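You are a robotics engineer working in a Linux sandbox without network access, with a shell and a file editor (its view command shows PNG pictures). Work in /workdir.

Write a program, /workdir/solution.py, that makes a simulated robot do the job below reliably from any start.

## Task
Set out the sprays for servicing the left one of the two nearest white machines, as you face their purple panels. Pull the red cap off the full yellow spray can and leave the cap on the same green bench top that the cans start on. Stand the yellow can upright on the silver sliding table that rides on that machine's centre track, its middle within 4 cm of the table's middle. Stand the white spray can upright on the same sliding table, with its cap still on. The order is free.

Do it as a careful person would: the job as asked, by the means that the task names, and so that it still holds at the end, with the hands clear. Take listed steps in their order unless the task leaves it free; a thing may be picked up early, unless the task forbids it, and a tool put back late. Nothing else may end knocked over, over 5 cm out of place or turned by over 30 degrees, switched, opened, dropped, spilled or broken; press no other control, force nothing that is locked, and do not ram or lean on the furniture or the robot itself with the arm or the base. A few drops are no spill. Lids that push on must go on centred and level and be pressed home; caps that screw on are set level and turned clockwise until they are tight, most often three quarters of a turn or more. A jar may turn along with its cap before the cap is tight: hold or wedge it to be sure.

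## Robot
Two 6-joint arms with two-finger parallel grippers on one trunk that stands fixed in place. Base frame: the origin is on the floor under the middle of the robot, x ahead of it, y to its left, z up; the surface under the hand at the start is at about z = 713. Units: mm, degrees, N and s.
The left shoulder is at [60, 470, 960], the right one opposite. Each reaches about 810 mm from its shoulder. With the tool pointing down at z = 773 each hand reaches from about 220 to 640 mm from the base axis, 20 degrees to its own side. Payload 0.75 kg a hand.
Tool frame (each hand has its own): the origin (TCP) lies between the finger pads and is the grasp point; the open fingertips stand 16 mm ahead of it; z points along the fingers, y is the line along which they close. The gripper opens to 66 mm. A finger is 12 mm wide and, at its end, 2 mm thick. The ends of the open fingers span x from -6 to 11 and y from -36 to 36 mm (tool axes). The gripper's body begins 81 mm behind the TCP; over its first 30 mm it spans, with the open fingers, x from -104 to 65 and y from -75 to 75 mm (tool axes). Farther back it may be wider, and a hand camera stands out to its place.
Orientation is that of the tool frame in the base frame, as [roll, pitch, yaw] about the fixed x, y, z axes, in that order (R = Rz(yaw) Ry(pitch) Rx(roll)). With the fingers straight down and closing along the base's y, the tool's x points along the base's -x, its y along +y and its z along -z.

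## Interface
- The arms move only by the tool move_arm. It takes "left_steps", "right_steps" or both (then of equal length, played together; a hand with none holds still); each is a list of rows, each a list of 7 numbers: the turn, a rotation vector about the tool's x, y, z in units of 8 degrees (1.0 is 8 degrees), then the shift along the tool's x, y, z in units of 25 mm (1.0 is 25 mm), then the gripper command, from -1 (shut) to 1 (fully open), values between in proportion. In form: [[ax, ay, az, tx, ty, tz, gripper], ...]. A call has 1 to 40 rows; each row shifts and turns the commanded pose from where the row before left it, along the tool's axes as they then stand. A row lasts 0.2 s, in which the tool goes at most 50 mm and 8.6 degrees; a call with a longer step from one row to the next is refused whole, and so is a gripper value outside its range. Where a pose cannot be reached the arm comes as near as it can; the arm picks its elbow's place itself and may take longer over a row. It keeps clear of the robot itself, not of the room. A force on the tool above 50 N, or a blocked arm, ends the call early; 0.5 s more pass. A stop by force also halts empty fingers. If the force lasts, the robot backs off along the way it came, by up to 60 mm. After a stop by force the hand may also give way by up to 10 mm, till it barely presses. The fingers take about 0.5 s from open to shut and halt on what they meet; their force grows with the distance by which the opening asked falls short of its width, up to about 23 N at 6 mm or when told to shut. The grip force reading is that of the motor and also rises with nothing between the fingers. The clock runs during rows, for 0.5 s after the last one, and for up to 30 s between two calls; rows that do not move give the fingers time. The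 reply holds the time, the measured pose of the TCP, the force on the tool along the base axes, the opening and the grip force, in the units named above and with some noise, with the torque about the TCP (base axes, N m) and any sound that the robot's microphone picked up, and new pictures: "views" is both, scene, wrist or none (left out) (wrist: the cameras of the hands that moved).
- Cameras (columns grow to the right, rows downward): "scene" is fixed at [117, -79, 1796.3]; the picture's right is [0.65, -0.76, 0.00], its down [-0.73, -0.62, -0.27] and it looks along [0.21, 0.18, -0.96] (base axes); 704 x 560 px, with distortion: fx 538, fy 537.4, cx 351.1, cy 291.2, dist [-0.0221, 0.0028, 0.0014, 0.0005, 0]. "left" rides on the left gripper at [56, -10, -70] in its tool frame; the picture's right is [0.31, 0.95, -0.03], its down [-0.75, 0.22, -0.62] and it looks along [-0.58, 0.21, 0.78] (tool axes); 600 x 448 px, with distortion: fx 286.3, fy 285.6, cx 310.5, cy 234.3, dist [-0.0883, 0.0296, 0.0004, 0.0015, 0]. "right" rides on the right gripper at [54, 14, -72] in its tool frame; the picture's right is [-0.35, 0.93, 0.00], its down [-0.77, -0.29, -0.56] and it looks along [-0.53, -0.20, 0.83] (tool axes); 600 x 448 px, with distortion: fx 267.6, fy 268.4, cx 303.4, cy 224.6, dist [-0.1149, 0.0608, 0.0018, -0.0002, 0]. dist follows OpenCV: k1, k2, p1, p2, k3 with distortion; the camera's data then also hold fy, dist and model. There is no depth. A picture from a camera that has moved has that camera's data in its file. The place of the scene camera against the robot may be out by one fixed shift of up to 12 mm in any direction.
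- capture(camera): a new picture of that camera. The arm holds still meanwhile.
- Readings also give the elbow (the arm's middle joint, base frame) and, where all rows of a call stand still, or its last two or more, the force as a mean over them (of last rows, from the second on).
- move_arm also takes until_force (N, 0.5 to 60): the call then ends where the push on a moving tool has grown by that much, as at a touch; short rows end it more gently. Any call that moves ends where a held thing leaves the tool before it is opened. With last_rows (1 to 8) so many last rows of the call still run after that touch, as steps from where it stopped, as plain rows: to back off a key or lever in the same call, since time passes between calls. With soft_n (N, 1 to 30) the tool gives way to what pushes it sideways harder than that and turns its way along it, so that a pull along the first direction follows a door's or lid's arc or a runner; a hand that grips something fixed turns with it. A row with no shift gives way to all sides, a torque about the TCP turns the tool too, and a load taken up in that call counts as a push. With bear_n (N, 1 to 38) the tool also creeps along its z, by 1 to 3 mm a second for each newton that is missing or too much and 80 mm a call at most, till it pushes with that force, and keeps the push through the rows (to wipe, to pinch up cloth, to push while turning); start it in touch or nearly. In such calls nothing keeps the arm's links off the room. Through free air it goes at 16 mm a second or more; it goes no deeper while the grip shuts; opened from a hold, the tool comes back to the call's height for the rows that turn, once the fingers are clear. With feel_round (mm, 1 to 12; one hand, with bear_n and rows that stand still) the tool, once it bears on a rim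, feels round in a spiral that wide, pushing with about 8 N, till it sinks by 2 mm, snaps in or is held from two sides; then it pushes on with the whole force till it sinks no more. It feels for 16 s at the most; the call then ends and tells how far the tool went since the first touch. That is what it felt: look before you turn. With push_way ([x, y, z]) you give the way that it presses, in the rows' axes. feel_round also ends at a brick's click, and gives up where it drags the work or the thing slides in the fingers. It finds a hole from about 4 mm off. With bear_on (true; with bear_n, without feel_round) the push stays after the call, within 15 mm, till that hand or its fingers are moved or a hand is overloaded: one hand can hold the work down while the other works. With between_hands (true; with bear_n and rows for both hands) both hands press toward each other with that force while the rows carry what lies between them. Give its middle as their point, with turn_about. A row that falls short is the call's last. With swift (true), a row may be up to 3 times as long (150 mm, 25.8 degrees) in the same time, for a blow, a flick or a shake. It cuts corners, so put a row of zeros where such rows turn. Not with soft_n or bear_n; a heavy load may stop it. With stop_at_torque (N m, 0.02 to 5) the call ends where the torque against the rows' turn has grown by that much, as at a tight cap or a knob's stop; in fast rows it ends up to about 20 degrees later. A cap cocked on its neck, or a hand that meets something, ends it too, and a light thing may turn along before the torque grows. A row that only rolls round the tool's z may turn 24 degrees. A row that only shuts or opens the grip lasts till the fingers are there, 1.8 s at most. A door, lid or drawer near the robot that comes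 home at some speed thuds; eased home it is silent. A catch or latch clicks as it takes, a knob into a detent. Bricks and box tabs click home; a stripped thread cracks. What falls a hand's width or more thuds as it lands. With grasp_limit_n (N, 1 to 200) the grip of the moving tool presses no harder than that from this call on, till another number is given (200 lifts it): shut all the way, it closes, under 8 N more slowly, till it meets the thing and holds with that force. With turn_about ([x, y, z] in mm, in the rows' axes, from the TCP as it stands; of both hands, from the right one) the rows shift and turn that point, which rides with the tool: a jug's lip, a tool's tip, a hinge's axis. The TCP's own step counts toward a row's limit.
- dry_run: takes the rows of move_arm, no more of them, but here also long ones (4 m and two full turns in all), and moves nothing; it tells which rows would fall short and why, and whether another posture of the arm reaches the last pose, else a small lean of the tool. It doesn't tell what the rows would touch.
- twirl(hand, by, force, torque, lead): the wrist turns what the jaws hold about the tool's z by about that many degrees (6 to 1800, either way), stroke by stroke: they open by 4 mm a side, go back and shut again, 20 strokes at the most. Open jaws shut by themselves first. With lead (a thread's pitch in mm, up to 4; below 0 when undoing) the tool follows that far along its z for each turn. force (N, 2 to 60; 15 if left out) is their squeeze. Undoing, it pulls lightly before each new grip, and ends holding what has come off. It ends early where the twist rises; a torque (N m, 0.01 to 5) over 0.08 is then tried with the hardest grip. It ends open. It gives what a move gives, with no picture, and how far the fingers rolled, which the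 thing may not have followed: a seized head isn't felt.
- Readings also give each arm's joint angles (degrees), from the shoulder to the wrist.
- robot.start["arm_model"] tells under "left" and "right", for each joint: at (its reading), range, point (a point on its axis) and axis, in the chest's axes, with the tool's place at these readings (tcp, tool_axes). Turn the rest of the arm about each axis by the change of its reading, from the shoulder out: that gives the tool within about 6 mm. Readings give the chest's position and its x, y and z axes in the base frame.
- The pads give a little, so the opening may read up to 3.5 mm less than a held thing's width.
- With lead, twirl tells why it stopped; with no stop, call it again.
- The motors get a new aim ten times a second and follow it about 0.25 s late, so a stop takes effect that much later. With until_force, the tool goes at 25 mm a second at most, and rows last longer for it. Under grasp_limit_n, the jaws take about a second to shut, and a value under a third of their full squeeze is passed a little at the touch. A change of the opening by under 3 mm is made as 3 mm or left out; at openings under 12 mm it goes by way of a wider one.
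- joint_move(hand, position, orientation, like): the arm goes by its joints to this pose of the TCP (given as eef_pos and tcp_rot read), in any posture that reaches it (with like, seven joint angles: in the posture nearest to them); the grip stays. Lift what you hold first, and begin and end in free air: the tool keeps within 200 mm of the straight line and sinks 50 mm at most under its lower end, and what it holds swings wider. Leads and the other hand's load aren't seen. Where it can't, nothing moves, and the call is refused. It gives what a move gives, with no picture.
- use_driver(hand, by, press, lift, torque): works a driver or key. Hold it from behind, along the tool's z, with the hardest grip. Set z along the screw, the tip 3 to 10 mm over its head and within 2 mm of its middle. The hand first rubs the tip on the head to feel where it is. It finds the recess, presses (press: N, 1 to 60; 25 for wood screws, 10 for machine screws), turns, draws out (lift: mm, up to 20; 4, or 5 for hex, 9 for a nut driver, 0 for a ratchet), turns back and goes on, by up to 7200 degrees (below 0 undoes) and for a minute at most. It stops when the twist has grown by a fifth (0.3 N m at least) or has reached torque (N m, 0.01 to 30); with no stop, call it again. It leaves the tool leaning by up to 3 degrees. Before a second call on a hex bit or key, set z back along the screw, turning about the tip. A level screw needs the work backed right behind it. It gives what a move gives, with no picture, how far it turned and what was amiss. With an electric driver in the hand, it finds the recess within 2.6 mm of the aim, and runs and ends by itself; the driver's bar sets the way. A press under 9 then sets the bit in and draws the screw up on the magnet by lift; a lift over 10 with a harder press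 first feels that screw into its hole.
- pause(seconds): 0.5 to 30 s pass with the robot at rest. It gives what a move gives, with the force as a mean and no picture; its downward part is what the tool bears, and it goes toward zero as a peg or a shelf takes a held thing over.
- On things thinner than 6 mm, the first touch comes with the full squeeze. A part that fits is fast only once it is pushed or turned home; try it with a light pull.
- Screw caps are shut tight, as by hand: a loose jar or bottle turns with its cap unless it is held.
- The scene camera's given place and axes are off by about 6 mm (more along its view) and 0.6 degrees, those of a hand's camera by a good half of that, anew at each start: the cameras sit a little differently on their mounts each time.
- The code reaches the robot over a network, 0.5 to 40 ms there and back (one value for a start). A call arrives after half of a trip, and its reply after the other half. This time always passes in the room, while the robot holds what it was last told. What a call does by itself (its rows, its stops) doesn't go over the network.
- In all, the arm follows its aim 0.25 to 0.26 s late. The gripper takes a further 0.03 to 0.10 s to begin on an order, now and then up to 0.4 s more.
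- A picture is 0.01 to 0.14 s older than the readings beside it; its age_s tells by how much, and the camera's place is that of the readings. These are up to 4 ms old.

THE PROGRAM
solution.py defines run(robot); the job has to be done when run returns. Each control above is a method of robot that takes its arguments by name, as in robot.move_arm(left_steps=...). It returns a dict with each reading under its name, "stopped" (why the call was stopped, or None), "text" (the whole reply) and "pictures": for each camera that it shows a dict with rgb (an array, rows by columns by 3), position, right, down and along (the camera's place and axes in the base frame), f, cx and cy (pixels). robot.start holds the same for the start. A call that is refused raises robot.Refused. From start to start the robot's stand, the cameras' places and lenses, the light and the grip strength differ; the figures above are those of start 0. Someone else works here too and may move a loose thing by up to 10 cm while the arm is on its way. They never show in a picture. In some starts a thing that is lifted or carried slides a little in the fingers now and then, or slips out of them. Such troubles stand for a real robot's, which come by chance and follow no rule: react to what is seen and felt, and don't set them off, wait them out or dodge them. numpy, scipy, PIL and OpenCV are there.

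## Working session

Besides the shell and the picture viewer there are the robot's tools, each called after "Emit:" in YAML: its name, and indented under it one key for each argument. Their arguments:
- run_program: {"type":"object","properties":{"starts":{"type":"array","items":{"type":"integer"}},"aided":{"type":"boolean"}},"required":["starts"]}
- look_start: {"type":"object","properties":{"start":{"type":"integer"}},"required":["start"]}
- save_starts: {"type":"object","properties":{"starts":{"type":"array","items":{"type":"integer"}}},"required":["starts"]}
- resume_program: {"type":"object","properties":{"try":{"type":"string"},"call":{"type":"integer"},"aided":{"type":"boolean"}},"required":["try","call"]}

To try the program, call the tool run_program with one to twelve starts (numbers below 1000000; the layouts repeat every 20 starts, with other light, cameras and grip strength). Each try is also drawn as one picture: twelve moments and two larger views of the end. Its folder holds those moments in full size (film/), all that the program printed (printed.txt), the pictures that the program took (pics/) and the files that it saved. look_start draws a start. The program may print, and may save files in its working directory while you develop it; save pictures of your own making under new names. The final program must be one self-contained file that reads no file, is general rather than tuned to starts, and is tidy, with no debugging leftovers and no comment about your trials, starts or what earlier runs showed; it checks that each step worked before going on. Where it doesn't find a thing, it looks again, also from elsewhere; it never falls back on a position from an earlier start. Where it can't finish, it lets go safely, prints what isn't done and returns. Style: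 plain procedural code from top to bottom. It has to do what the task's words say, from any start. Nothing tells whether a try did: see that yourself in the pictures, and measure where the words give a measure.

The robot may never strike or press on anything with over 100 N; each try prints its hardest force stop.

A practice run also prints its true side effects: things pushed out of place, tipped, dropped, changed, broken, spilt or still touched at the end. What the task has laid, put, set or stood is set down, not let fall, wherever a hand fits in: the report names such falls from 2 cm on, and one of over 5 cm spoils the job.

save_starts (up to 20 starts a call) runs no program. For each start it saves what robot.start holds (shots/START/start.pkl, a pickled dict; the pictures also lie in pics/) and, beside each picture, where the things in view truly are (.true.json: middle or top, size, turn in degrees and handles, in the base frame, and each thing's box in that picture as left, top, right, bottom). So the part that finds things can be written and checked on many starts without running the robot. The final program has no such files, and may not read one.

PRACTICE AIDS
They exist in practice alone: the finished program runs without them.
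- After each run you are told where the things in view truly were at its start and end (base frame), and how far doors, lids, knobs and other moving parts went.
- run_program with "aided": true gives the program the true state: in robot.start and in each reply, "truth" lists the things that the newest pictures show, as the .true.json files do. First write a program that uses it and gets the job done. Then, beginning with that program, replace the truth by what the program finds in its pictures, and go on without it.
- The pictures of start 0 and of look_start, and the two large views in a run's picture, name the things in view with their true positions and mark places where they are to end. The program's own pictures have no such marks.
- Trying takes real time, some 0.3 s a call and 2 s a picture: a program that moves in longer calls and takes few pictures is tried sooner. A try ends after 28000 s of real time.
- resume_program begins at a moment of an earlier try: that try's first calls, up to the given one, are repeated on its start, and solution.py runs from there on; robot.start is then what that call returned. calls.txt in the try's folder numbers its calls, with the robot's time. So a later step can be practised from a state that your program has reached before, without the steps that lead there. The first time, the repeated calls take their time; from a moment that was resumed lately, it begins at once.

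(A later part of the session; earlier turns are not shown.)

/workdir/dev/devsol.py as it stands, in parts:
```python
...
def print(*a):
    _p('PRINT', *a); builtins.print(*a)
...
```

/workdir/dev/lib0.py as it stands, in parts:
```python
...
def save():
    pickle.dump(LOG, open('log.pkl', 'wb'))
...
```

```bash
cd /workdir && sed -n 500,1000p solution.py
```

```text
    def share(colour, spots):
        angle, width, height = np.array(spots, float).T
        unit = np.concatenate([width[:, None] * heading(facing + angle), (0 * facing + height)[..., None]], -1)
        pixels = project(view.arm.lens, camera, on_can(unit, shapes, foot))
        free = sample(view.free, pixels)
        return (sample(view.colours[colour], pixels) * free).sum(1) / np.maximum(free.sum(1), 0.7 * len(spots))

    body = [(angle, 1, level) for angle in (-45, 0, 45) for level in levels]
    beside = [(angle, 1.35, level) for angle in (-85, 85) for level in levels]
    beside += [(angle, 1.35, 0) for angle in (-40, 0, 40)]
    if kind.capped:
        body += [(angle, 0.7, 1) for angle in range(0, 360, 60)]
        beside += [(angle, 1.35, 1) for angle in range(120, 241, 30)]
    stripe = np.max([share("red", [(angle, 1, kind.stripe + off) for angle in (-45, -20, 0, 20, 45)])
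                     for off in (-0.03, 0, 0.03)], 0)
    score = share(kind.colour, body) - 0.6 * share(kind.colour, beside) + 0.4 * np.minimum(2 * stripe, 1)
    if kind.shoulder > 0:
        score -= share("red", [(0, 1, level) for level in (0.1, 0.25, 0.4, 0.5)])
    crown = [(angle, 0.6, 1) for angle in range(0, 360, 90)]
    if kind.colour == "pale":
        return score - share("red", crown)
    return score + share("red" if kind.capped else "not red", crown) - 1


def fit_can(job, views, kind, shape, foot, spread, lowest=0.0):
    """Fit the outline above the share lowest of the height.

    Gives the shape, its uncertainty in mm, and the share of the outline that each view bears out.
    """
    cameras = [camera_pose(view, job.calibration) for view in views]
    prior = shape
    for reach in (9, 5, 3):
        sights = []
        for view, camera in zip(views, cameras):
            unit, tangents = outline(kind, shape, camera[:3, 3] - (0, 0, foot))
            used = unit[:, 2] >= lowest
            points = on_can(unit[used], shape, foot)
            zoom = max(1, 0.8 * view.arm.lens["f"] / np.linalg.norm(points - camera[:3, 3], axis=1).min())
            edges = find_edges(view, camera, points, tangents[used], kind.colour, round(reach * min(zoom, 3)))
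            sights.append((view.arm.lens, camera, unit[used], zoom, edges))

        def misses(trial):
            return [edge_misses(lens, camera, on_can(unit, trial, foot), edges) / zoom
                    for lens, camera, unit, zoom, edges in sights]

        shape, covariance = robust_fit(lambda trial: np.concatenate(misses(trial)), shape, prior, spread, reach / 6, 2)
    supports = [(edges.found & (abs(miss) < 1.3)).sum() / max(edges.in_sight.sum(), 0.4 * len(miss))
                for (*_, edges), miss in zip(sights, misses(shape))]
    return shape, np.sqrt(np.trace(covariance)), np.array(supports)


def detect(job, views, thing, area):
    """Seek the thing standing on area (x0, x1, y0, y1, z); note its place and size if it is there."""
    kind, foot = KINDS[thing.name], area[4]
    sizes = [thing.shape[2:]] if thing.measured else [thing.shape[2:] * (1, k) for k in (0.88, 0.94, 1, 1.06, 1.12)]
    shapes = np.array([(x, y, *size) for size in sizes
                       for x in np.arange(area[0], area[1], 6) for y in np.arange(area[2], area[3], 6)])
    score = sum(np.maximum(colour_score(job, view, kind, shapes, foot), 0) for view in views)
    spread = np.array([20, 20, 0.3, 1] if thing.measured else [20, 20, 3, 12])
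    needed = 0.45 + 0.1 * len(views) if thing.measured else 1.05
    best, best_shape = 0, None
    for _ in range(3 if thing.measured else 6):
        pick = score.argmax()
        if score[pick] < 0.5:
            break
        shape, doubt, supports = fit_can(job, views, kind, shapes[pick], foot, spread)
        colours = np.array([colour_score(job, view, kind, shape[None], foot)[0] for view in views])
        agree = (supports > 0.5) & (colours > 0.6)
        merit = supports.sum() + 0.3 * np.clip(colours, 0, 1).sum()
        if supports[agree].sum() > needed and doubt < 3 and merit > best:
            best, best_shape = merit, shape
        score[np.linalg.norm(shapes - shapes[pick], axis=1) < 12] = -1
    if best_shape is not None:
        thing.shape = np.r_[best_shape[:2], thing.shape[2:]] if thing.measured else best_shape
        thing.foot, thing.measured, thing.seen = foot, True, True
    return best_shape is not None


# ---------------------------------------------------------------- room to move

def arm_points(arm, q):
    """Points on the hand and under the forearm."""
    shoulder, offsets, _ = arm.errors
    forearm = carry_points(shoulder @ elbow_frame(q + offsets), np.outer((0, 80, 160, 220, 270), (0, 0, 1)))
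    return np.vstack([carry_points(tool_at(arm, q), HAND_POINTS), forearm - (0, 0, 35)])


def room_clearance(job, points):
    """About how far the points keep from the bench, the machine and the robot's stand."""
    unit = points / job.scale
    x, y, z = unit.T
    body = np.max([BODY_FRONT - x, abs(y) - BODY_HALF, z - BODY_TOP, (unit - PANEL_FOOT) @ PANEL_OUT - 8], 0)
    table = np.max([abs(x - job.table[0] / job.scale) - TABLE_HALF[0], abs(y) - TABLE_HALF[1], z - TABLE_TOP], 0)
    button = np.linalg.norm(unit - STOP_BUTTON, axis=1) - 40
    own = carry_points(frame(job.calibration[2:5], (0, 0, job.calibration[5])), points)
    stand = np.maximum(own[:, 0] - STAND_FRONT, own[:, 2] - STAND_TOP)
    return min(job.scale * np.min([z, body, table, button, GANTRY_FRONT - x]), stand.min())


def thing_clearance(thing, points):
    aside = np.linalg.norm(points[:, :2] - thing.shape[:2], axis=1) - thing.shape[2]
    return np.maximum(aside, points[:, 2] - thing.foot - thing.shape[3]).min()


def joint_slack(q):
    return min(((q - JOINT_LOW) / (1, 1, 2.5, 1, 1, 1)).min(), (JOINT_HIGH - q).min())


def clearance(job, arm, q, things):
    points = arm_points(arm, q)
    return min([room_clearance(job, points)] + [thing_clearance(thing, points) for thing in things])


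def slack(job, arm, poses, things):
    """The least margin along these poses: to the joints' ends in degrees, to the room in units of 2 mm."""
    least, before = np.inf, None
    for pose in poses:
        q = joints_for(arm, pose)
        least = min(least, joint_slack(q))
        if least < 0 or (before is not None and abs(q - before).max() > 120):
            return min(least, -1)
        least, before = min(least, clearance(job, arm, q, things) / 2), q
    return least


def standing(job, but=None):
    """The things that may be in the way."""
    return [thing for thing in (job.white, job.yellow, job.cap) if thing.measured and thing is not but]


def other_arm_points(job, arm):
    other = job.right if arm is job.left else job.left
    return arm_points(other, read_joints(other, job.reading))


# ---------------------------------------------------------------- moving

def send(job, arm, rows):
    """Play rows (shift, turn) and keep track of the pose that the arm has been told."""
    for first in range(0, len(rows), 40):
        part = rows[first:first + 40]
        steps = [[*(row[3:] / 8).tolist(), *(row[:3] / 25).tolist(), arm.opening] for row in part]
        job.reading = job.robot.move_arm(**{arm.name + "_steps": steps})
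        for row in part:
            arm.aim = arm.aim @ frame(row[:3], row[3:])
        if job.reading["stopped"]:
            arm.aim = read_pose(arm, job.reading)
            if np.any(part):
                raise Trouble(f"the {arm.name} arm was stopped: {job.reading['stopped']}")
        elif "out of reach" in job.reading["text"]:
            q = read_joints(arm, job.reading)
            arm.aim = forward(q + lead(arm, q, 0))
            if np.any(part):
                raise Trouble(f"the {arm.name} arm fell short")


def jump(job, arm, q):
    """Go by the joints, which unlike rows also works from a straight wrist."""
    pose, side = forward(q), -np.sign(arm.shoulder[1])
    job.reading = job.robot.joint_move(
        hand=arm.name, position=(arm.shoulder + pose[:3, 3]).tolist(),
        orientation=Rotation.from_matrix(pose[:3, :3]).as_euler("xyz", degrees=True).tolist(),
        like=np.insert(q * (side, 1, 1, side, 1, side), 2, 0).tolist())
    arm.aim = read_pose(arm, job.reading) if job.reading["stopped"] else pose


def levers(q):
    """The levers, about each joint, of the arm's own weight and of its load."""
    tool = forward(q)
    elbow, tcp, along = np.array([elbow_frame(q)[:2, 3], tool[:2, 3], tool[:2, 2]]) @ heading(q[0])
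    wrist = tcp - HAND_LENGTH * along
    own = 0.35 * elbow + 0.45 * wrist + 0.2 * tcp, 0.36 * (wrist - elbow) + 0.16 * (tcp - elbow)
    return np.r_[0, own, 0, 0, 0], np.r_[0, tcp, tcp - elbow, 0, 0, 0]


def lead(arm, q, way):
    """How far the command must lie beyond q for the joints to get there against their sag and friction."""
    own, load = levers(q)
    sag = arm.sag - 0.0033 * own - 0.0016 * arm.weight * load
    return sag + way * arm.friction * (JOINT_FRICTION + abs(0.0024 * own + 0.0004 * arm.weight * load))


def aim_at(job, arm, postures, pace):
    """Tell the arm these joint angles in turn, at no more than pace mm a row."""
    rows, aim = [], arm.aim
    for q in postures:
        goal = forward(np.clip(q, -174.5, JOINT_HIGH - 0.5))
        step = step_between(aim, goal)
        count = int(max(np.linalg.norm(step[:3]) / pace, np.linalg.norm(step[3:]) / 8)) + 1
        for left in range(count, 0, -1):
            rows.append(step_between(aim, goal) / left)
            aim = aim @ frame(rows[-1][:3], rows[-1][3:])
    send(job, arm, rows)


def play(job, arm, postures, pace=30):
    """Go through these joint angles. Gives the way in which each joint last went."""
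    steps = np.diff([read_joints(arm, job.reading), *postures], axis=0)
    if abs(steps).max() > 180:
        raise Trouble(f"the {arm.name} wrist cannot turn that far")
    ways = np.clip(steps / 0.25, -1, 1)
    aim_at(job, arm, [q + lead(arm, q, way) for q, way in zip(postures, ways)], pace)
    return ways[-1]


def set_fingers(job, arm, opening):
    """Open (1) or shut (-1) the fingers. Gives the gap."""
    arm.opening = float(np.clip(opening, -1, 1))
    send(job, arm, [np.zeros(6)] * 4)
    return job.reading[arm.name + "_finger_gap"]


def joint_line(start, end):
    span = np.linalg.norm(forward(start)[:3, 3] - forward(end)[:3, 3])
    return list(np.linspace(start, end, 2 + int(max(abs(end - start).max() / 6, span / 22)))[1:])


def travel(job, arm, goal):
    """Go to these joint angles through free air, by way of raised postures where that is needed."""
    start, things, other_points = read_joints(arm, job.reading), standing(job), other_arm_points(job, arm)

    def room(q):
        apart = np.linalg.norm(arm_points(arm, q)[:, None] - other_points, axis=2).min()
        return min(clearance(job, arm, q, things), apart - 20)

    at_ends = min(room(start), room(goal))
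    needed = min(30, at_ends - 3, 0.7 * at_ends)
    for lift in ((0, 0), (0, 8), (8, 0), (8, 8), (8, 20), (20, 8), (20, 20), (35, 35)):
        corners = [start, start - (0, lift[0], 0, 0, 0, 0), goal - (0, lift[1], 0, 0, 0, 0), goal]
        path = [q for a, b in zip(corners, corners[1:]) for q in joint_line(a, b)]
        if min(room(q) for q in path) >= needed:
            if start[4] < JOINT_LOW[4]:
                path = [q for q in path[:-1] if q[4] > 15] + [goal]
                jump(job, arm, path[0])
            play(job, arm, path)
            return
    raise Trouble(f"the {arm.name} arm has no free way")


def nudge(job, arm, goal, learn=0.25):
    """One short move, from which the sag and friction are learnt. Gives what is still missing (x, y, z)."""
    wanted = joints_for(arm, goal)
    way = play(job, arm, [wanted], pace=15)
    miss = learn * np.clip(wanted - read_joints(arm, job.reading), -0.6, 0.6)
    arm.sag = np.clip(arm.sag + miss, -0.7, 0.7)
    arm.friction = np.clip(arm.friction + miss * way, 0.7, 1.4)
    return goal[:3, 3] - tool_now(job, arm)[:3, 3]


def settle(job, arm, goal, across=1.5, tries=6):
    """Nudge until the tool is within across mm of the goal along its closing line, and near it otherwise."""
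    for _ in range(tries):
        miss = nudge(job, arm, goal)
        if abs(miss @ goal[:3, 1]) < across and np.linalg.norm(miss) < 2 + across:
            break


def lower(job, arm, goal, height, step):
    """Come down on the goal from height above it. Tells whether nothing held the hand up."""
    for left in np.linspace(height, 0, 1 + int(np.ceil(height / step)))[1:]:
        if nudge(job, arm, raised(goal, left))[2] < -6:
            return False
    return True


# ---------------------------------------------------------------- looking round

def pick_viewpoint(job, arm, targets, used, obstacles, eye=None):
    """Joint angles, high over the bench and unlike those used, from which the camera sees the targets.

    The camera looks down on them, or from near eye where that is given.
    """
    free, middle, side = unhidden(arm, 66), targets.mean(0), np.sign(arm.shoulder[1])
    now, other_points = read_joints(arm, job.reading), other_arm_points(job, arm)
    low, high = np.sort(VIEWING_RANGE * (-side, 1, 1, -side, 1, -side), axis=0)
    best, best_score = None, -np.inf
    for count in range(1500 if eye is None else 8000):
        q = job.random.uniform(low, high)
        if count > 4000 and best is not None:
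            q = np.clip(job.random.normal(best, 2 + count % 12), low, high)
        camera = tool_at(arm, q) @ arm.errors[2]
        distance = np.linalg.norm(camera[:3, 3] - middle)
        if eye is None:
            cost = abs(distance - 380) / 200 + 3 * max(0, 0.65 - (camera[2, 3] - middle[2]) / distance)
        else:
            cost = np.linalg.norm(camera[:3, 3] - eye) / 80
        score = (5 * sample(free, project(arm.lens, camera, targets)).mean() - cost - abs(q - now).max() / 300
                 + min([np.linalg.norm((q - u) * (2, 2, 2, 1, 1, 0.5)) for u in used] + [120]) / 100)
        if score > best_score:
            points, sight = arm_points(arm, q), np.linspace(camera[:3, 3], middle, 20)[:12]
            if (points[:-5, 2].min() > 330 * job.scale and clearance(job, arm, q, obstacles) > 60
                    and np.linalg.norm(points[:, None] - other_points, axis=2).min() > 100
                    and all(thing_clearance(thing, sight) > 20 for thing in standing(job))):
                best, best_score = q, score
    if best is None:
        raise Trouble(f"the {arm.name} hand has nowhere to look from")
    used.append(best)
    return best


def find_machine(job):
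    """Look down from high up, from one place after another, until the machine is recognised."""
    for arm in (job.right, job.left):
        jump(job, arm, np.r_[read_joints(arm, job.reading)[0], PARKED[1:]])
    play(job, job.right, joint_line(read_joints(job.right, job.reading), PARKED))
    for q in SEARCH_POSTURES:
        play(job, job.left, joint_line(read_joints(job.left, job.reading), np.array(q, float)))
        if look(job, job.left).matched:
            return
    raise Trouble("the machine was not found")


def calibrate_arm(job, arm):
    """Look at the machine until this arm's camera has recognised it from five places."""
    used = [read_joints(arm, job.reading)]
    for _ in range(10):
        travel(job, arm, pick_viewpoint(job, arm, machine_points(job, job.calibration), used, standing(job)))
        look(job, arm)
        matched = sum(view.arm is arm for view, _ in job.machine_sightings[1:])
        if matched >= 5 and any(seen[0] is arm for seen in job.finger_sightings):
            return
    if matched < 3:
        raise Trouble(f"the {arm.name} camera does not recognise the machine")


def around(thing, reach):
    return np.r_[np.repeat(thing.shape[:2], 2) + (-reach, reach, -reach, reach), thing.foot]


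def bench_area(job):
    return job.scale * np.array([BENCH_EDGE, BODY_FRONT, -420, 220, 0])


def table_area(job):
    return np.r_[np.repeat(job.table[:2], 2) + job.scale * np.outer(TABLE_HALF, (-1, 1)).ravel(), job.table[2]]


def area_points(area, heights):
    return np.array([(x, y, area[4] + z) for x in np.linspace(*area[:2], 4)
                     for y in np.linspace(*area[2:4], 8) for z in heights])


def column_points(xy, low, high):
    return np.array([(*(xy + 45 * heading(angle)), z)
                     for angle in range(0, 360, 90) for z in np.linspace(low, high, 8)])


def recognise(job, views, thing, area):
    """Detect the thing; once the red cap has been pulled at, also tell whether it is on the yellow can."""
    for name in ("yellow can", "open can") if thing is job.yellow and job.cap.measured else (thing.name,):
        thing.name = name
        if detect(job, views, thing, area):
            return True
    return False


def find(job, thing):
    """Look for the thing where it should be, then all over the bench and the table, with either hand."""
    areas = [around(thing, 50), bench_area(job), table_area(job)] if thing.measured else [bench_area(job)]
    thing.seen = False
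    for area in areas:
        for arm in (job.right, job.left) if thing is job.cap else (job.left, job.right):
            used = []
            for count in range(1, 4):
                travel(job, arm, pick_viewpoint(job, arm, area_points(area, (0, thing.shape[3])), used, standing(job)))
                look(job, arm)
                if recognise(job, job.views[-count:], thing, area):
                    break
            travel(job, arm, PARKED)
            if thing.seen:
                return
    raise Trouble(f"the {thing.name} is not seen standing anywhere")


def watch(job, bearing, keep_out=()):
    """A picture of the can in the left hand, taken by the right one from about this bearing."""
    place = load_place(job, job.left)
    eye = np.r_[place[:2] + 360 * heading(bearing), job.table[2] + 240]
    targets = column_points(place[:2], place[2] - 20, place[2] + job.left.load.shape[3])
    travel(job, job.right, pick_viewpoint(job, job.right, targets, [], [*standing(job), *keep_out], eye))
    return make_view(job.right, job.robot.capture(camera="right")["pictures"]["right"], job.reading)


def held_colour(job, view, colour, spots, seats):
    """The colour at spots (angle, width, height) of the can in the left hand, for each (level, pitch, depth)."""
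    camera = np.linalg.solve(tool_now(job, job.left), camera_pose(view, job.calibration))
    cameras = np.array([hand_pose((0, 0), level, 0, pitch, depth) for level, pitch, depth in seats]) @ camera
    facing = np.degrees(np.arctan2(cameras[:, 1, 3].mean(), cameras[:, 0, 3].mean()))
    (angle, width, height), (radius, tall) = np.array(spots).T, job.left.load.shape[2:]
    points = np.c_[radius * width[:, None] * heading(facing + angle), tall * height]
    return sample(view.colours[colour] * view.free, project(view.arm.lens, cameras, points)).mean(1)


def measure_slide(job, view):
    """Tell by its red stripe how far the can has slid down in the left hand; nan if the stripe is not seen."""
    grip, slides = job.left.grip, np.arange(-25, 125)
    stripe = [(angle, 1, KINDS[job.left.load.name].stripe) for angle in range(-50, 51, 10)]
    red = held_colour(job, view, "red", stripe, [(grip.level + slide, grip.pitch, grip.depth) for slide in slides])
    red = gaussian_filter1d(red, 2)
    band = red[10:-10] - np.maximum(red[:-20], red[20:])
    return slides[10 + band.argmax()] if band.max() > 0.15 else np.nan


def measure_lean(job, view):
    """Tell by its flanks at which pitch and depth the left hand now has the can."""
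    grip, colour = job.left.grip, KINDS[job.left.load.name].colour
    seats = [(grip.level, grip.pitch + turn, grip.depth + shift) for turn in range(-20, 46) for shift in range(-14, 22)]
    inside, outside = (held_colour(job, view, colour, [(angle, width, height) for angle in (-86, 86)
                                                       for height in np.linspace(0.05, 0.6, 14)], seats)
                       for width in (0.9, 1.1))
    best = (inside - outside).argmax()
    tool = tool_now(job, job.left)
    sight = (camera_pose(view, job.calibration) - tool)[:2, 3]
    from_the_side = abs(sight @ tool[:2, 1]) > 0.35 * np.linalg.norm(sight)
    return seats[best][1:] if from_the_side and (inside - outside)[best] > 0.4 else (grip.pitch, grip.depth)


# ---------------------------------------------------------------- planning the grips

def cap_height(can):
    return (1 - KINDS[can.name].shoulder) * can.shape[3]


def body_grips(can, pitch):
    """Grips on the can's body, the lowest first: the level over the foot, and the depth between the fingers."""
    _, _, radius, height = can.shape
    depth = np.clip((2 * radius + 11 - GAP_AT_TCP) / GAP_SLOPE, 15, 27)
    return [(height - above, depth) for above in cap_height(can) + np.array([46, 39, 32, 24])
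            if depth + heading(pitch) @ (radius, above) < PALM_DEPTH]


def cap_grips(can, pitch):
    """The grip that leaves the fingertips just over the cap's lower rim."""
    cos, sin = heading(pitch)
    return [(can.shape[3] - 3, min(38, (cap_height(can) - 9 - 5 * cos) / sin - 16))]


def spare_width(can, grip):
    """The room between the can and each open finger."""
    return (GAP_AT_TCP + GAP_SLOPE * min(grip.depth, 27)) / 2 - can.shape[2]


def grip_pose(grip, xy, foot, azimuth=None):
    return hand_pose(xy, foot + grip.level, grip.azimuth if azimuth is None else azimuth, grip.pitch, grip.depth)


def finger_drop(depth, pitch):
    """How far the fingers hang below the gripped point, over the can."""
    return max(19, (depth + 16) * np.sin(np.radians(pitch)) + 6)


def approach_poses(thing, grip):
    """The tool's poses for the look from above, for the close look, and just over the thing's widest part."""
    xy, top = thing.shape[:2], thing.foot + thing.shape[3]
    rim = top if KINDS[thing.name].capped else top - cap_height(thing)
    over = rim + finger_drop(grip.depth, grip.pitch) + 8
    close = over + 5 if grip.pitch > 30 else rim + 10
    return (hand_pose(xy - 100 * heading(grip.azimuth), top + 70, grip.azimuth, 68, 0),
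            hand_pose(xy - 70 * heading(grip.azimuth), close, grip.azimuth, grip.pitch, 0),
            hand_pose(xy, over, grip.azimuth, grip.pitch, grip.depth))


def grip_options(job, arm, can, part, pitches, others):
    """For each pitch, the best grip on the can's body or cap, and its slack."""
    options = []
    for pitch in pitches:
        found = []
        for level, depth in (cap_grips if part == "cap" else body_grips)(can, pitch):
            grips = [SimpleNamespace(level=level, depth=depth, pitch=pitch, part=part,
                                     azimuth=-np.sign(arm.shoulder[1]) * turn) for turn in range(10, 125, 5)]
            slacks = [slack(job, arm, [*approach_poses(can, grip)[1:], grip_pose(grip, can.shape[:2], can.foot)],
                            others) for grip in grips]
            best = np.argmax(np.minimum(slacks, 15) - [abs(abs(grip.azimuth) - 88) / 100 for grip in grips])
            found.append((slacks[best], grips[best]))
            if slacks[best] > 7:
                break
        options += sorted(found, key=lambda option: option[1].level / 5 - option[0])[:1]
    for _, grip in options:
        grip.lift_at = lifting_place(job, arm, can, grip, others) if part == "body" else can.shape[:2]
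    return options


def lifting_place(job, arm, can, grip, others):
    """The shoulder is too weak to lift a can far out: the place, nearer along the bench, at which it can."""
    place = can.shape[:2]
    for _ in range(14 if can.foot == 0 else 0):
        nearer = place + (0, 20 * np.sign(arm.shoulder[1]))
        if (levers(joints_for(arm, grip_pose(grip, place, 0)))[0][1] < LIFTING_LEVER
                or slack(job, arm, [grip_pose(grip, can.shape[:2], 0), grip_pose(grip, nearer, 10)], others) < 3):
            break
        place = nearer
    return place


def straight(grip, start, end):
    """The grip's poses from one (x, y, foot, azimuth) to another, without the first."""
    count = 3 + int(np.linalg.norm(np.subtract(end, start)) / 25)
    return [grip_pose(grip, (x, y), foot, azimuth) for x, y, foot, azimuth in np.linspace(start, end, count)[1:]]


def exit_poses(thing, grip, drop, count):
```

```bash
cd /workdir && sed -n 1000,1434p solution.py
```

```text
def exit_poses(thing, grip, drop, count):
    """Up along the released thing until the fingers are over its widest part."""
    uncapped = KINDS[thing.name].colour == "warm" and drop.foot > 0
    top = thing.shape[3] - uncapped * cap_height(thing) + finger_drop(grip.depth, drop.exit_pitch)
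    return [hand_pose(drop.xy, drop.foot + level, drop.azimuth, pitch, grip.depth) for level, pitch in
            zip(np.linspace(grip.level, top + 6, count), np.linspace(grip.pitch, drop.exit_pitch, count))]


def best_drop(job, can, grip, xy, others):
    """The best way to stand the can at xy on the table with this grip, and its slack."""
    arm, level = job.left, job.table[2] + HOVER + 8
    radial = np.degrees(np.arctan2(*(xy - arm.errors[0][:2, 3])[::-1]))
    options = []
    for azimuth in radial + np.arange(-30, 21, 5):
        for exit_pitch in {grip.pitch, min(grip.pitch, 5), 0}:
            drop = SimpleNamespace(xy=xy, foot=job.table[2], azimuth=azimuth, exit_pitch=exit_pitch)
            margin = min(slack(job, arm, exit_poses(can, grip, drop, 3), others), 15)
            options.append((margin - (grip.pitch - exit_pitch) / 10, drop))
    best = (-np.inf, None)
    for margin, drop in sorted(options, key=lambda option: -option[0]):
        if margin <= best[0]:
            break
        way = straight(grip, (*grip.lift_at, level, grip.azimuth), (*xy, level, drop.azimuth))[:-1]
        best = max(best, (min(margin, slack(job, arm, way, others)), drop), key=lambda option: option[0])
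    return best


def yellow_spots(job):
    """The table's middle, and places a little nearer to the left shoulder, each with its cost."""
    nearer = job.left.errors[0][:2, 3] - job.table[:2]
    return [(job.table[:2] + off * nearer / np.linalg.norm(nearer), cost)
            for off, cost in ((0, 0), (10, 1.25), (20, 2.5), (27, 6), (32, 12))]


def white_spots(job):
    """Places near the table's ends; each costs as much as a can there would hinder the yellow one."""
    room = TABLE_HALF * job.scale - job.white.shape[2] - 15
    grips = grip_options(job, job.left, job.yellow, "body", (8, 18), [])
    spots = []
    for share in [(x, 1) for x in np.linspace(-0.5, 1, 7)] + [(-1, -0.8), (-1, -1), (-0.5, -1), (0, -1)]:
        xy = job.table[:2] + room * share
        there = SimpleNamespace(shape=np.r_[xy, job.white.shape[2:]], foot=job.table[2])
        margin = max(best_drop(job, job.yellow, grip, yellow_spots(job)[1][0], [there])[0] for _, grip in grips)
        spots.append((xy, -2 * margin))
    return spots


def plan_can(job, can, spots):
    """The grip and the drop that leave the most slack for taking the can to one of the spots."""
    others, options = standing(job, but=can), []
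    for pick_margin, grip in grip_options(job, job.left, can, "body", (8, 13, 18, 23), others):
        for xy, cost in spots if pick_margin > 0 else ():
            margin, drop = best_drop(job, can, grip, xy, others)
            if margin > 0:
                cost += abs(grip.pitch - 15) / 10 + grip.level / 5
                options.append((min(pick_margin, margin) + margin / 10 - cost, grip, drop))
    if not options:
        raise Trouble(f"the left hand cannot take the {can.name} to the table")
    return max(options, key=lambda option: option[0])[1:]


def bare_share(job, view, xy):
    """How much of the bench round xy the view shows to be bare."""
    points = np.array([(*(xy + (dx, dy)), 0) for dx in (-35, 0, 35) for dy in range(-60, 41, 20)])
    return sample(view.colours["green"] * view.free,
                  project(view.arm.lens, camera_pose(view, job.calibration), points)).mean()


def plan_cap(job, bench_view):
    """The grip on the red cap, and a bare place for it on the bench to the right of the can."""
    arm, can, options = job.right, job.yellow, []
    shoulder = can.shape[3] - cap_height(can)
    for pick_margin, grip in grip_options(job, arm, can, "cap", (38, 44, 50, 56, 62), standing(job, but=can)):
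        for aside in (110, 130, 170, 210):
            xy = np.array([job.scale * (BENCH_EDGE + BODY_FRONT) / 2, can.shape[1] - aside])
            cost = (abs(aside - 130) / 50 + abs(grip.pitch - 44) / 6 - 2 * min(spare_width(can, grip), 5)
                    - 6 * bare_share(job, bench_view, xy))
            for azimuth in range(60, 125, 5):
                poses = [grip_pose(grip, xy, foot, azimuth) for foot in np.linspace(60, -shoulder, 4)]
                path = np.array([joints_for(arm, pose) for pose in poses])
                hand = carry_points(poses[-1], HAND_POINTS[HAND_POINTS[:, 2] < 0])
                margin = min(pick_margin, *map(joint_slack, path), 90 - abs(np.diff(path, axis=0)).max(),
                             room_clearance(job, hand) / 2, thing_clearance(can, hand) / 2)
                if margin > 0:
                    drop = SimpleNamespace(xy=xy, foot=0.0, azimuth=azimuth, exit_pitch=grip.pitch)
                    options.append((min(margin, 8) - cost - abs(azimuth - grip.azimuth) / 50, grip, drop))
    if not options:
        raise Trouble("the right hand cannot take the red cap to the bench")
    return max(options, key=lambda option: option[0])[1:]


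# ---------------------------------------------------------------- gripping

def look_from_above(job, arm, thing, grip):
    """A picture of the thing from the side of the grip, or from elsewhere if the arm can't get there."""
    pose = approach_poses(thing, grip)[0]
    for flatter in range(0, 25, 5):
        q = joints_for(arm, pose @ frame(turn=(0, -flatter, 0)))
        if joint_slack(q) > 2:
            break
    else:
        targets = column_points(thing.shape[:2], thing.foot, thing.foot + thing.shape[3])
        q = pick_viewpoint(job, arm, targets, [], standing(job))
    travel(job, arm, q)
    return look(job, arm)


def line_up(job, arm, can, grip):
    """Measure the can from above, then sideways from close by. Tells whether it is where the plan has it."""
    planned, sideways = can.shape, np.r_[heading(grip.azimuth + 90), 0, 0]
    lowest = KINDS[can.name].shoulder if grip.part == "cap" else 0
    above = look_from_above(job, arm, can, grip)
    if grip.part == "body":
        can.seen = detect(job, [above], can, around(can, 125))
        if not can.seen or np.linalg.norm(can.shape - planned) > 12:
            return False
    travel(job, arm, joints_for(arm, approach_poses(can, grip)[1]))
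    (rough, _, _), (fine, _, supports) = (
        fit_can(job, views, KINDS[can.name], can.shape, can.foot, np.array([10, 10, 0.3, 1]), lowest)
        for views in ([above], [above, look(job, arm)]))
    if supports.min() < 0.3:
        return False
    can.shape = np.r_[rough[:2], can.shape[2:]] + ((fine - rough) @ sideways) * sideways
    return True


def close_on(job, arm, can, grip, aside):
    """Lower the open fingers over the can, aside mm off its middle, and shut them. Tells whether they hold it."""
    _, close, over = approach_poses(can, grip)
    goal = grip_pose(grip, can.shape[:2], can.foot) @ frame((0, aside, 0))
    height, spare = over[2, 3] - goal[2, 3], spare_width(can, grip)
    play(job, arm, [joints_for(arm, raised(pose, over[2, 3] + 15 - pose[2, 3])) for pose in (close, over)], 15)
    nudge(job, arm, raised(goal, height + 7))
    settle(job, arm, raised(goal, height), max(0.6, spare / 4), 10)
    if lower(job, arm, goal, height, 6 if spare < 5 else 10):
        settle(job, arm, goal, max(1, spare / 4), 3)
        if grip.part == "body":
            set_fingers(job, arm, 1 - spare / 16)
        arm.gap = set_fingers(job, arm, -1)
        if arm.gap > 2 * can.shape[2] - 22:
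            arm.grip = grip
            return True
        set_fingers(job, arm, 1)
    for left in np.arange(over[2, 3] + 30 - tool_now(job, arm)[2, 3], 0, -10)[1:]:
        nudge(job, arm, raised(goal, height + 30 - left))
    return False


def take_can(job, can, spots):
    """Grip the can's body with the left hand. Gives the drop planned for it."""
    for aside in (0, 0, 0, 2.5, -2.5):
        if not can.seen:
            find(job, can)
        grip, drop = plan_can(job, can, spots)
        if line_up(job, job.left, can, grip) and close_on(job, job.left, can, grip, aside):
            job.left.load = can
            return drop
    raise Trouble(f"the {can.name} could not be gripped")


# ---------------------------------------------------------------- carrying and setting down

def holds(job, arm):
    return arm.opening < 0 and job.reading[arm.name + "_finger_gap"] > 1


def check_load(job, arm):
    """Note where the load is; if it is gone, that place is where it was last held."""
    before, arm.gap = arm.gap, job.reading[arm.name + "_finger_gap"]
    if not holds(job, arm) or arm.gap < before - 12:
        raise Trouble(f"the {arm.load.name} has slipped")
    arm.load.shape = np.r_[load_place(job, arm)[:2], arm.load.shape[2:]]


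def load_place(job, arm):
    """Where the hand has its load now: (x, y, foot, azimuth)."""
    tool = tool_now(job, arm)
    x, y, z = carry_points(tool, np.array([FINGER_MIDDLE, 0, -arm.grip.depth]))
    return np.array([x, y, z - arm.grip.level, np.degrees(np.arctan2(tool[1, 2], tool[0, 2]))])


def over_table(job, xy, margin):
    return (abs(xy - job.table[:2]) < TABLE_HALF * job.scale - margin).all()


def landing(job, arm, goal, height):
    """Joint angles about height over the goal; far out over the table, only the shoulder differs."""
    if not over_table(job, goal[:2, 3], -40):
        return joints_for(arm, raised(goal, height))
    q = joints_for(arm, goal)
    return q - (0, np.degrees(height / np.linalg.norm(forward(q)[:2, 3])), 0, 0, 0, 0)


def carry(job, arm, place, drop=None):
    """Take the load straight to place (x, y, foot, azimuth); with a drop, end ready to land on it."""
    arm.load.seen = False
    for last_try in (False, False, True):
        path = [joints_for(arm, pose) for pose in straight(arm.grip, load_place(job, arm) + (0, 0, 5, 0), place)]
        if drop:
            path[-1] = landing(job, arm, grip_pose(arm.grip, drop.xy, drop.foot, drop.azimuth), HOVER)
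        try:
            play(job, arm, path, 14)
            break
        except Trouble:
            check_load(job, arm)
            if last_try:
                raise
    check_load(job, arm)


def set_down(job, arm, drop):
    """Lower the load until it stands, let go, and draw the hand up and back."""
    thing, grip = arm.load, arm.grip
    goal = grip_pose(grip, drop.xy, drop.foot, drop.azimuth)
    heights = [np.inf, tool_now(job, arm)[2, 3] - goal[2, 3]]
    ahead = inverse(arm.aim) - landing(job, arm, goal, heights[-1])
    for height in np.arange(heights[-1] - 5, -130, -5):
        told = landing(job, arm, goal, height) + ahead
        aim_at(job, arm, [told], 6)
        check_load(job, arm)
        q = read_joints(arm, job.reading)
        heights.append(tool_at(arm, q)[2, 3] - goal[2, 3])
        stalled = heights[-3] - heights[-1] < 3 and (told - q)[1] > (0.4 if heights[-1] < 4 else 1)
        if stalled or job.reading[arm.name + "_wrist_force"][2] > 24:
            break
    else:
        raise Trouble(f"nothing took the {thing.name}'s weight")
    arm.weight = 0
    play(job, arm, [q - (0, 0.05, 0, 0, 0, 0)], 15)
    set_fingers(job, arm, arm.gap / 33 - 0.9)
    set_fingers(job, arm, 1)
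    drop.xy, grip.level = load_place(job, arm)[:2], grip.level + heights[-1]
    arm.load, thing.shape, thing.foot, thing.seen = None, np.r_[drop.xy, thing.shape[2:]], drop.foot, False
    for pose in exit_poses(thing, grip, drop, 11)[1:]:
        nudge(job, arm, pose)
    if tool_now(job, arm)[2, 3] < pose[2, 3] - 5:
        nudge(job, arm, raised(pose, 5))
    back = np.r_[-(grip.depth + thing.shape[2] + 45) * heading(drop.azimuth), 28]
    paths = [[joints_for(arm, frame(share * back) @ pose @ frame(turn=(0, share * dip, 0)))
              for share in (0.25, 0.5, 0.75, 1)] for dip in (0, 10, 20)]
    play(job, arm, max(paths, key=lambda path: min(20, *(q[4] for q in path))), 15)


def put_back(job, arm):
    """Stand the load on the table if it is over it, else on the bench. It may be hanging by its very top."""
    arm.grip.level = arm.load.shape[3]
    x, y, foot, azimuth = load_place(job, arm)
    drop = SimpleNamespace(xy=np.array([x, y]), foot=0.0, azimuth=azimuth, exit_pitch=arm.grip.pitch)
    if over_table(job, drop.xy, arm.load.shape[2]):
        drop.foot, drop.exit_pitch = job.table[2], 0
    elif foot > HOVER:
        drop.xy, drop.azimuth = arm.grip.lift_at, arm.grip.azimuth
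        carry(job, arm, (*drop.xy, foot, drop.azimuth))
        carry(job, arm, (*drop.xy, HOVER, drop.azimuth), drop)
    set_down(job, arm, drop)


def let_go(job, arm):
    """Put down what the hand holds, open it, draw it clear and park the arm."""
    if arm.load and holds(job, arm):
        put_back(job, arm)
    elif arm.opening < 1 or clearance(job, arm, read_joints(arm, job.reading), standing(job)) < 20:
        arm.load, arm.weight = None, 0
        set_fingers(job, arm, 1)
        here = tool_now(job, arm)
        play(job, arm, [landing(job, arm, here, height) for height in range(10, 140, 10)], 10)
    travel(job, arm, PARKED)


def lift_can(job, foot, bearing, keep_out=()):
    """Lift the can's foot to this height, and again if it has slid a little, until it is seen to sit well."""
    arm, can, grip = job.left, job.left.load, job.left.grip
    for turn in (0, -12, 12):
        carry(job, arm, (*grip.lift_at, foot, grip.azimuth))
        view = watch(job, bearing + turn, keep_out)
        slide = measure_slide(job, view)
        if slide >= MOST_SLIDE:
            grip.level += slide
        pitch, depth = measure_lean(job, view)
        if abs(pitch - grip.pitch) > MOST_LEAN:
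            grip.pitch, grip.depth = pitch, depth
            carry(job, arm, (*grip.lift_at, foot + 10, grip.azimuth))
            break
        if grip.level > can.shape[3] - cap_height(can) - 15:
            break
        if slide < MOST_SLIDE:
            return
    raise Trouble(f"the {can.name} does not sit well in the fingers")


def straighten(job, drop):
    """If the can has shifted or swung in the fingers, bring it upright over the drop, or as near as the arm can."""
    arm, can, grip = job.left, job.left.load, job.left.grip
    pitch, depth = measure_lean(job, watch(job, drop.azimuth - 110))
    foot_behind = depth - grip.depth + grip.level * np.radians(grip.pitch - pitch)
    if foot_behind > 7 or abs(pitch - grip.pitch) > MOST_LEAN:
        grip.pitch, grip.depth = np.clip(grip.pitch, pitch - 3, pitch), depth
        drop.exit_pitch = min(drop.exit_pitch, grip.pitch)
        while slack(job, arm, exit_poses(can, grip, drop, 3), []) < 0 and over_table(job, drop.xy, can.shape[2] + 15):
            drop.xy = drop.xy - 3 * heading(drop.azimuth)
        play(job, arm, [landing(job, arm, grip_pose(grip, drop.xy, drop.foot, drop.azimuth), HOVER)], 6)


def move_to_table(job, drop):
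    """Carry the can in the left hand to the drop, while the right hand watches how it sits in the fingers."""
    arm, can, grip = job.left, job.left.load, job.left.grip
    level = drop.foot + HOVER + 8
    arm.weight = 1
    lift_can(job, can.foot + 20, FROM_OVER_MACHINE)
    way = [SimpleNamespace(shape=np.r_[xy, 75, level + can.shape[3] + 60], foot=0)
           for xy in np.linspace(grip.lift_at, drop.xy, 5)]
    lift_can(job, level, FROM_OVER_BENCH, way)
    carry(job, arm, (*drop.xy, level, drop.azimuth), drop)
    if can is job.yellow:
        straighten(job, drop)
    set_down(job, arm, drop)
    for hand in (job.right, job.left):
        travel(job, hand, PARKED)


def remove_cap(job):
    """Pull the red cap off with the right hand while the left holds the can down, and put it on the bench."""
    arm, can, cap, hold = job.right, job.yellow, job.cap, tool_now(job, job.left)
    beside = np.r_[bench_area(job)[:2], can.shape[1] - 260, can.shape[1] - 60, 0]
    travel(job, arm, pick_viewpoint(job, arm, area_points(beside, (0,)), [], standing(job)))
    bench_view = look(job, arm)
    for aside in (0, 0, 2.5, -2.5):
        grip, drop = plan_cap(job, bench_view)
        if line_up(job, arm, can, grip) and close_on(job, arm, can, grip, aside):
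            cap.shape, cap.measured = np.r_[can.shape[:2], CAP_TO_BODY * can.shape[2], cap_height(can)], True
            clear = grip_pose(grip, can.shape[:2], can.foot + cap_height(can) + 15)
            nudge(job, job.left, raised(hold, -6), 0)
            play(job, arm, [joints_for(arm, clear)], 5)
            nudge(job, job.left, hold, 0)
            settle(job, arm, clear, 3, 3)
            if holds(job, arm):
                break
            set_fingers(job, arm, 1)
    else:
        raise Trouble("the red cap did not come off")
    can.name, arm.load = "open can", cap
    grip.level, grip.lift_at, grip.azimuth = cap.shape[3] - 3, drop.xy, drop.azimuth
    carry(job, arm, (*drop.xy, can.shape[3] + 18, drop.azimuth))
    carry(job, arm, (*drop.xy, HOVER, drop.azimuth), drop)
    set_down(job, arm, drop)


# ---------------------------------------------------------------- the job

def begin(robot):
    job = SimpleNamespace(robot=robot, reading=robot.start, machine=machine_model(), machine_sightings=[],
                          finger_sightings=[], views=[], random=np.random.default_rng(0))
    for name in HANDS:
        shoulder = np.add(robot.start["chest position"], robot.start["arm_model"][name]["point"][1])
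        arm = SimpleNamespace(name=name, shoulder=shoulder, lens=robot.start["pictures"][name], opening=1, gap=0,
                              grip=None, load=None, weight=0, sag=np.zeros(6), friction=np.ones(6))
        arm.aim = read_pose(arm, robot.start)
        arm.mount = np.linalg.solve(arm.aim, picture_frame(arm, arm.lens))
        setattr(job, name, arm)
    job.prior = np.r_[1, 0, 600, 0, 750, np.zeros(len(SPREAD) - 5)]
    set_calibration(job, job.prior, np.diag(SPREAD ** 2))
    job.white, job.yellow, job.cap = (
        SimpleNamespace(name=name, shape=np.zeros(4), foot=0.0, measured=False, seen=False)
        for name in ("white can", "yellow can", "red cap"))
    return job


def survey(job):
    """Find the machine, calibrate both arms, and find and measure both cans."""
    find_machine(job)
    for arm in (job.left, job.right):
        calibrate_arm(job, arm)
        travel(job, arm, PARKED)
    for can in (job.white, job.yellow):
        if not can.measured:
            can.shape = job.scale * np.array([0, 0, *KINDS[can.name].size])
            detect(job, job.views, can, bench_area(job))
    for can in (job.white, job.yellow):
        if not can.seen:
            find(job, can)


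def in_place(job, thing):
    """Whether the thing has been seen where it is to end."""
    if thing is job.cap:
        return thing.seen and thing.foot == 0
    if thing is job.white:
        return thing.seen and thing.foot > 0 and over_table(job, thing.shape[:2], thing.shape[2] / 2)
    centred = np.linalg.norm(thing.shape[:2] - job.table[:2]) < CENTRE_TOLERANCE
    return thing.seen and thing.foot > 0 and centred and not KINDS[thing.name].capped


def set_out(job, can):
    """Stand the can on the table, the yellow one without its cap, and see that it is there."""
    if not can.seen:
        find(job, can)
    if not in_place(job, can):
        drop = take_can(job, can, white_spots(job) if can is job.white else yellow_spots(job))
        if can.name == "yellow can":
            remove_cap(job)
        move_to_table(job, drop)
        find(job, can)
    if not in_place(job, can):
        raise Trouble(f"the {can.name} does not stand where it should")


def attempt(job, tries, step, *things):
    """Run the step, letting go safely after each failure. Tells whether it worked."""
    for _ in range(tries):
        try:
            step(job, *things)
            return True
        except (Trouble, job.robot.Refused) as trouble:
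            print(f"Trouble: {trouble}.")
        for arm in (job.right, job.left):
            try:
                let_go(job, arm)
            except (Trouble, job.robot.Refused) as trouble:
                print(f"Trouble while letting go: {trouble}.")
    return False


def run(robot):
    job = begin(robot)
    if attempt(job, 2, survey):
        attempt(job, 4, set_out, job.white)
        attempt(job, 4, set_out, job.yellow)
        for thing in (job.white, job.cap):
            if thing.measured:
                attempt(job, 1, find, thing)
    undone = [text for thing, text in ((job.cap, "the red cap is not seen on the bench"),
                                       (job.yellow, "the yellow can is not seen standing at the table's middle"),
                                       (job.white, "the white can is not seen standing on the table"))
              if not in_place(job, thing)]
    print(f"Not done: {'; '.join(undone)}." if undone else "Done: both cans stand on the table, the cap on the bench.")
```

```bash
cd /workdir && ls runs/029_start212 runs/029_start217 runs/029_start217/pics | tr '\n' ' '; python3 -c "
from PIL import Image
import glob
ims=[]
for s in (212,217):
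    f=sorted(glob.glob(f'runs/029_start{s}/pics/*_right.png'))[-1]
    print(f)
    ims.append(Image.open(f).convert('RGB'))
W=sum(i.width for i in ims);H=max(i.height for i in ims)
m=Image.new('RGB',(W,H));x=0
for i in ims:
    m.paste(i,(x,0));x+=i.width
m.save('v/cap_212_217.png')
"
```

```text
runs/029_start212: calls.txt film film.png pics printed.txt solution.py  runs/029_start217: calls.txt film film.png pics printed.txt solution.py  runs/029_start217/pics: 000_left.json 000_left.png 000_right.json 000_right.png 000_scene.json 000_scene.png 006_left.json 006_left.png 009_left.json 009_left.png 011_left.json 011_left.png 014_left.json 014_left.png 016_left.json 016_left.png 019_left.json 019_left.png 023_right.json 023_right.png 025_right.json 025_right.png 028_right.json 028_right.png 030_right.json 030_right.png 033_right.json 033_right.png 038_left.json 038_left.png 041_left.json 041_left.png 066_right.json 066_right.png 070_right.json 070_right.png 109_left.json 109_left.png 113_left.json 113_left.png 115_left.json 115_left.png 138_right.json 138_right.png 140_right.json 140_right.png 142_right.json 142_right.png 186_right.json 186_right.png 190_right.json 190_right.png 194_right.json 194_right.png 228_left.json 228_left.png 231_left.json 231_left.png 235_right.json 235_right.png runs/029_start212/pics/239_right.png
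runs/029_start217/pics/235_right.png
```

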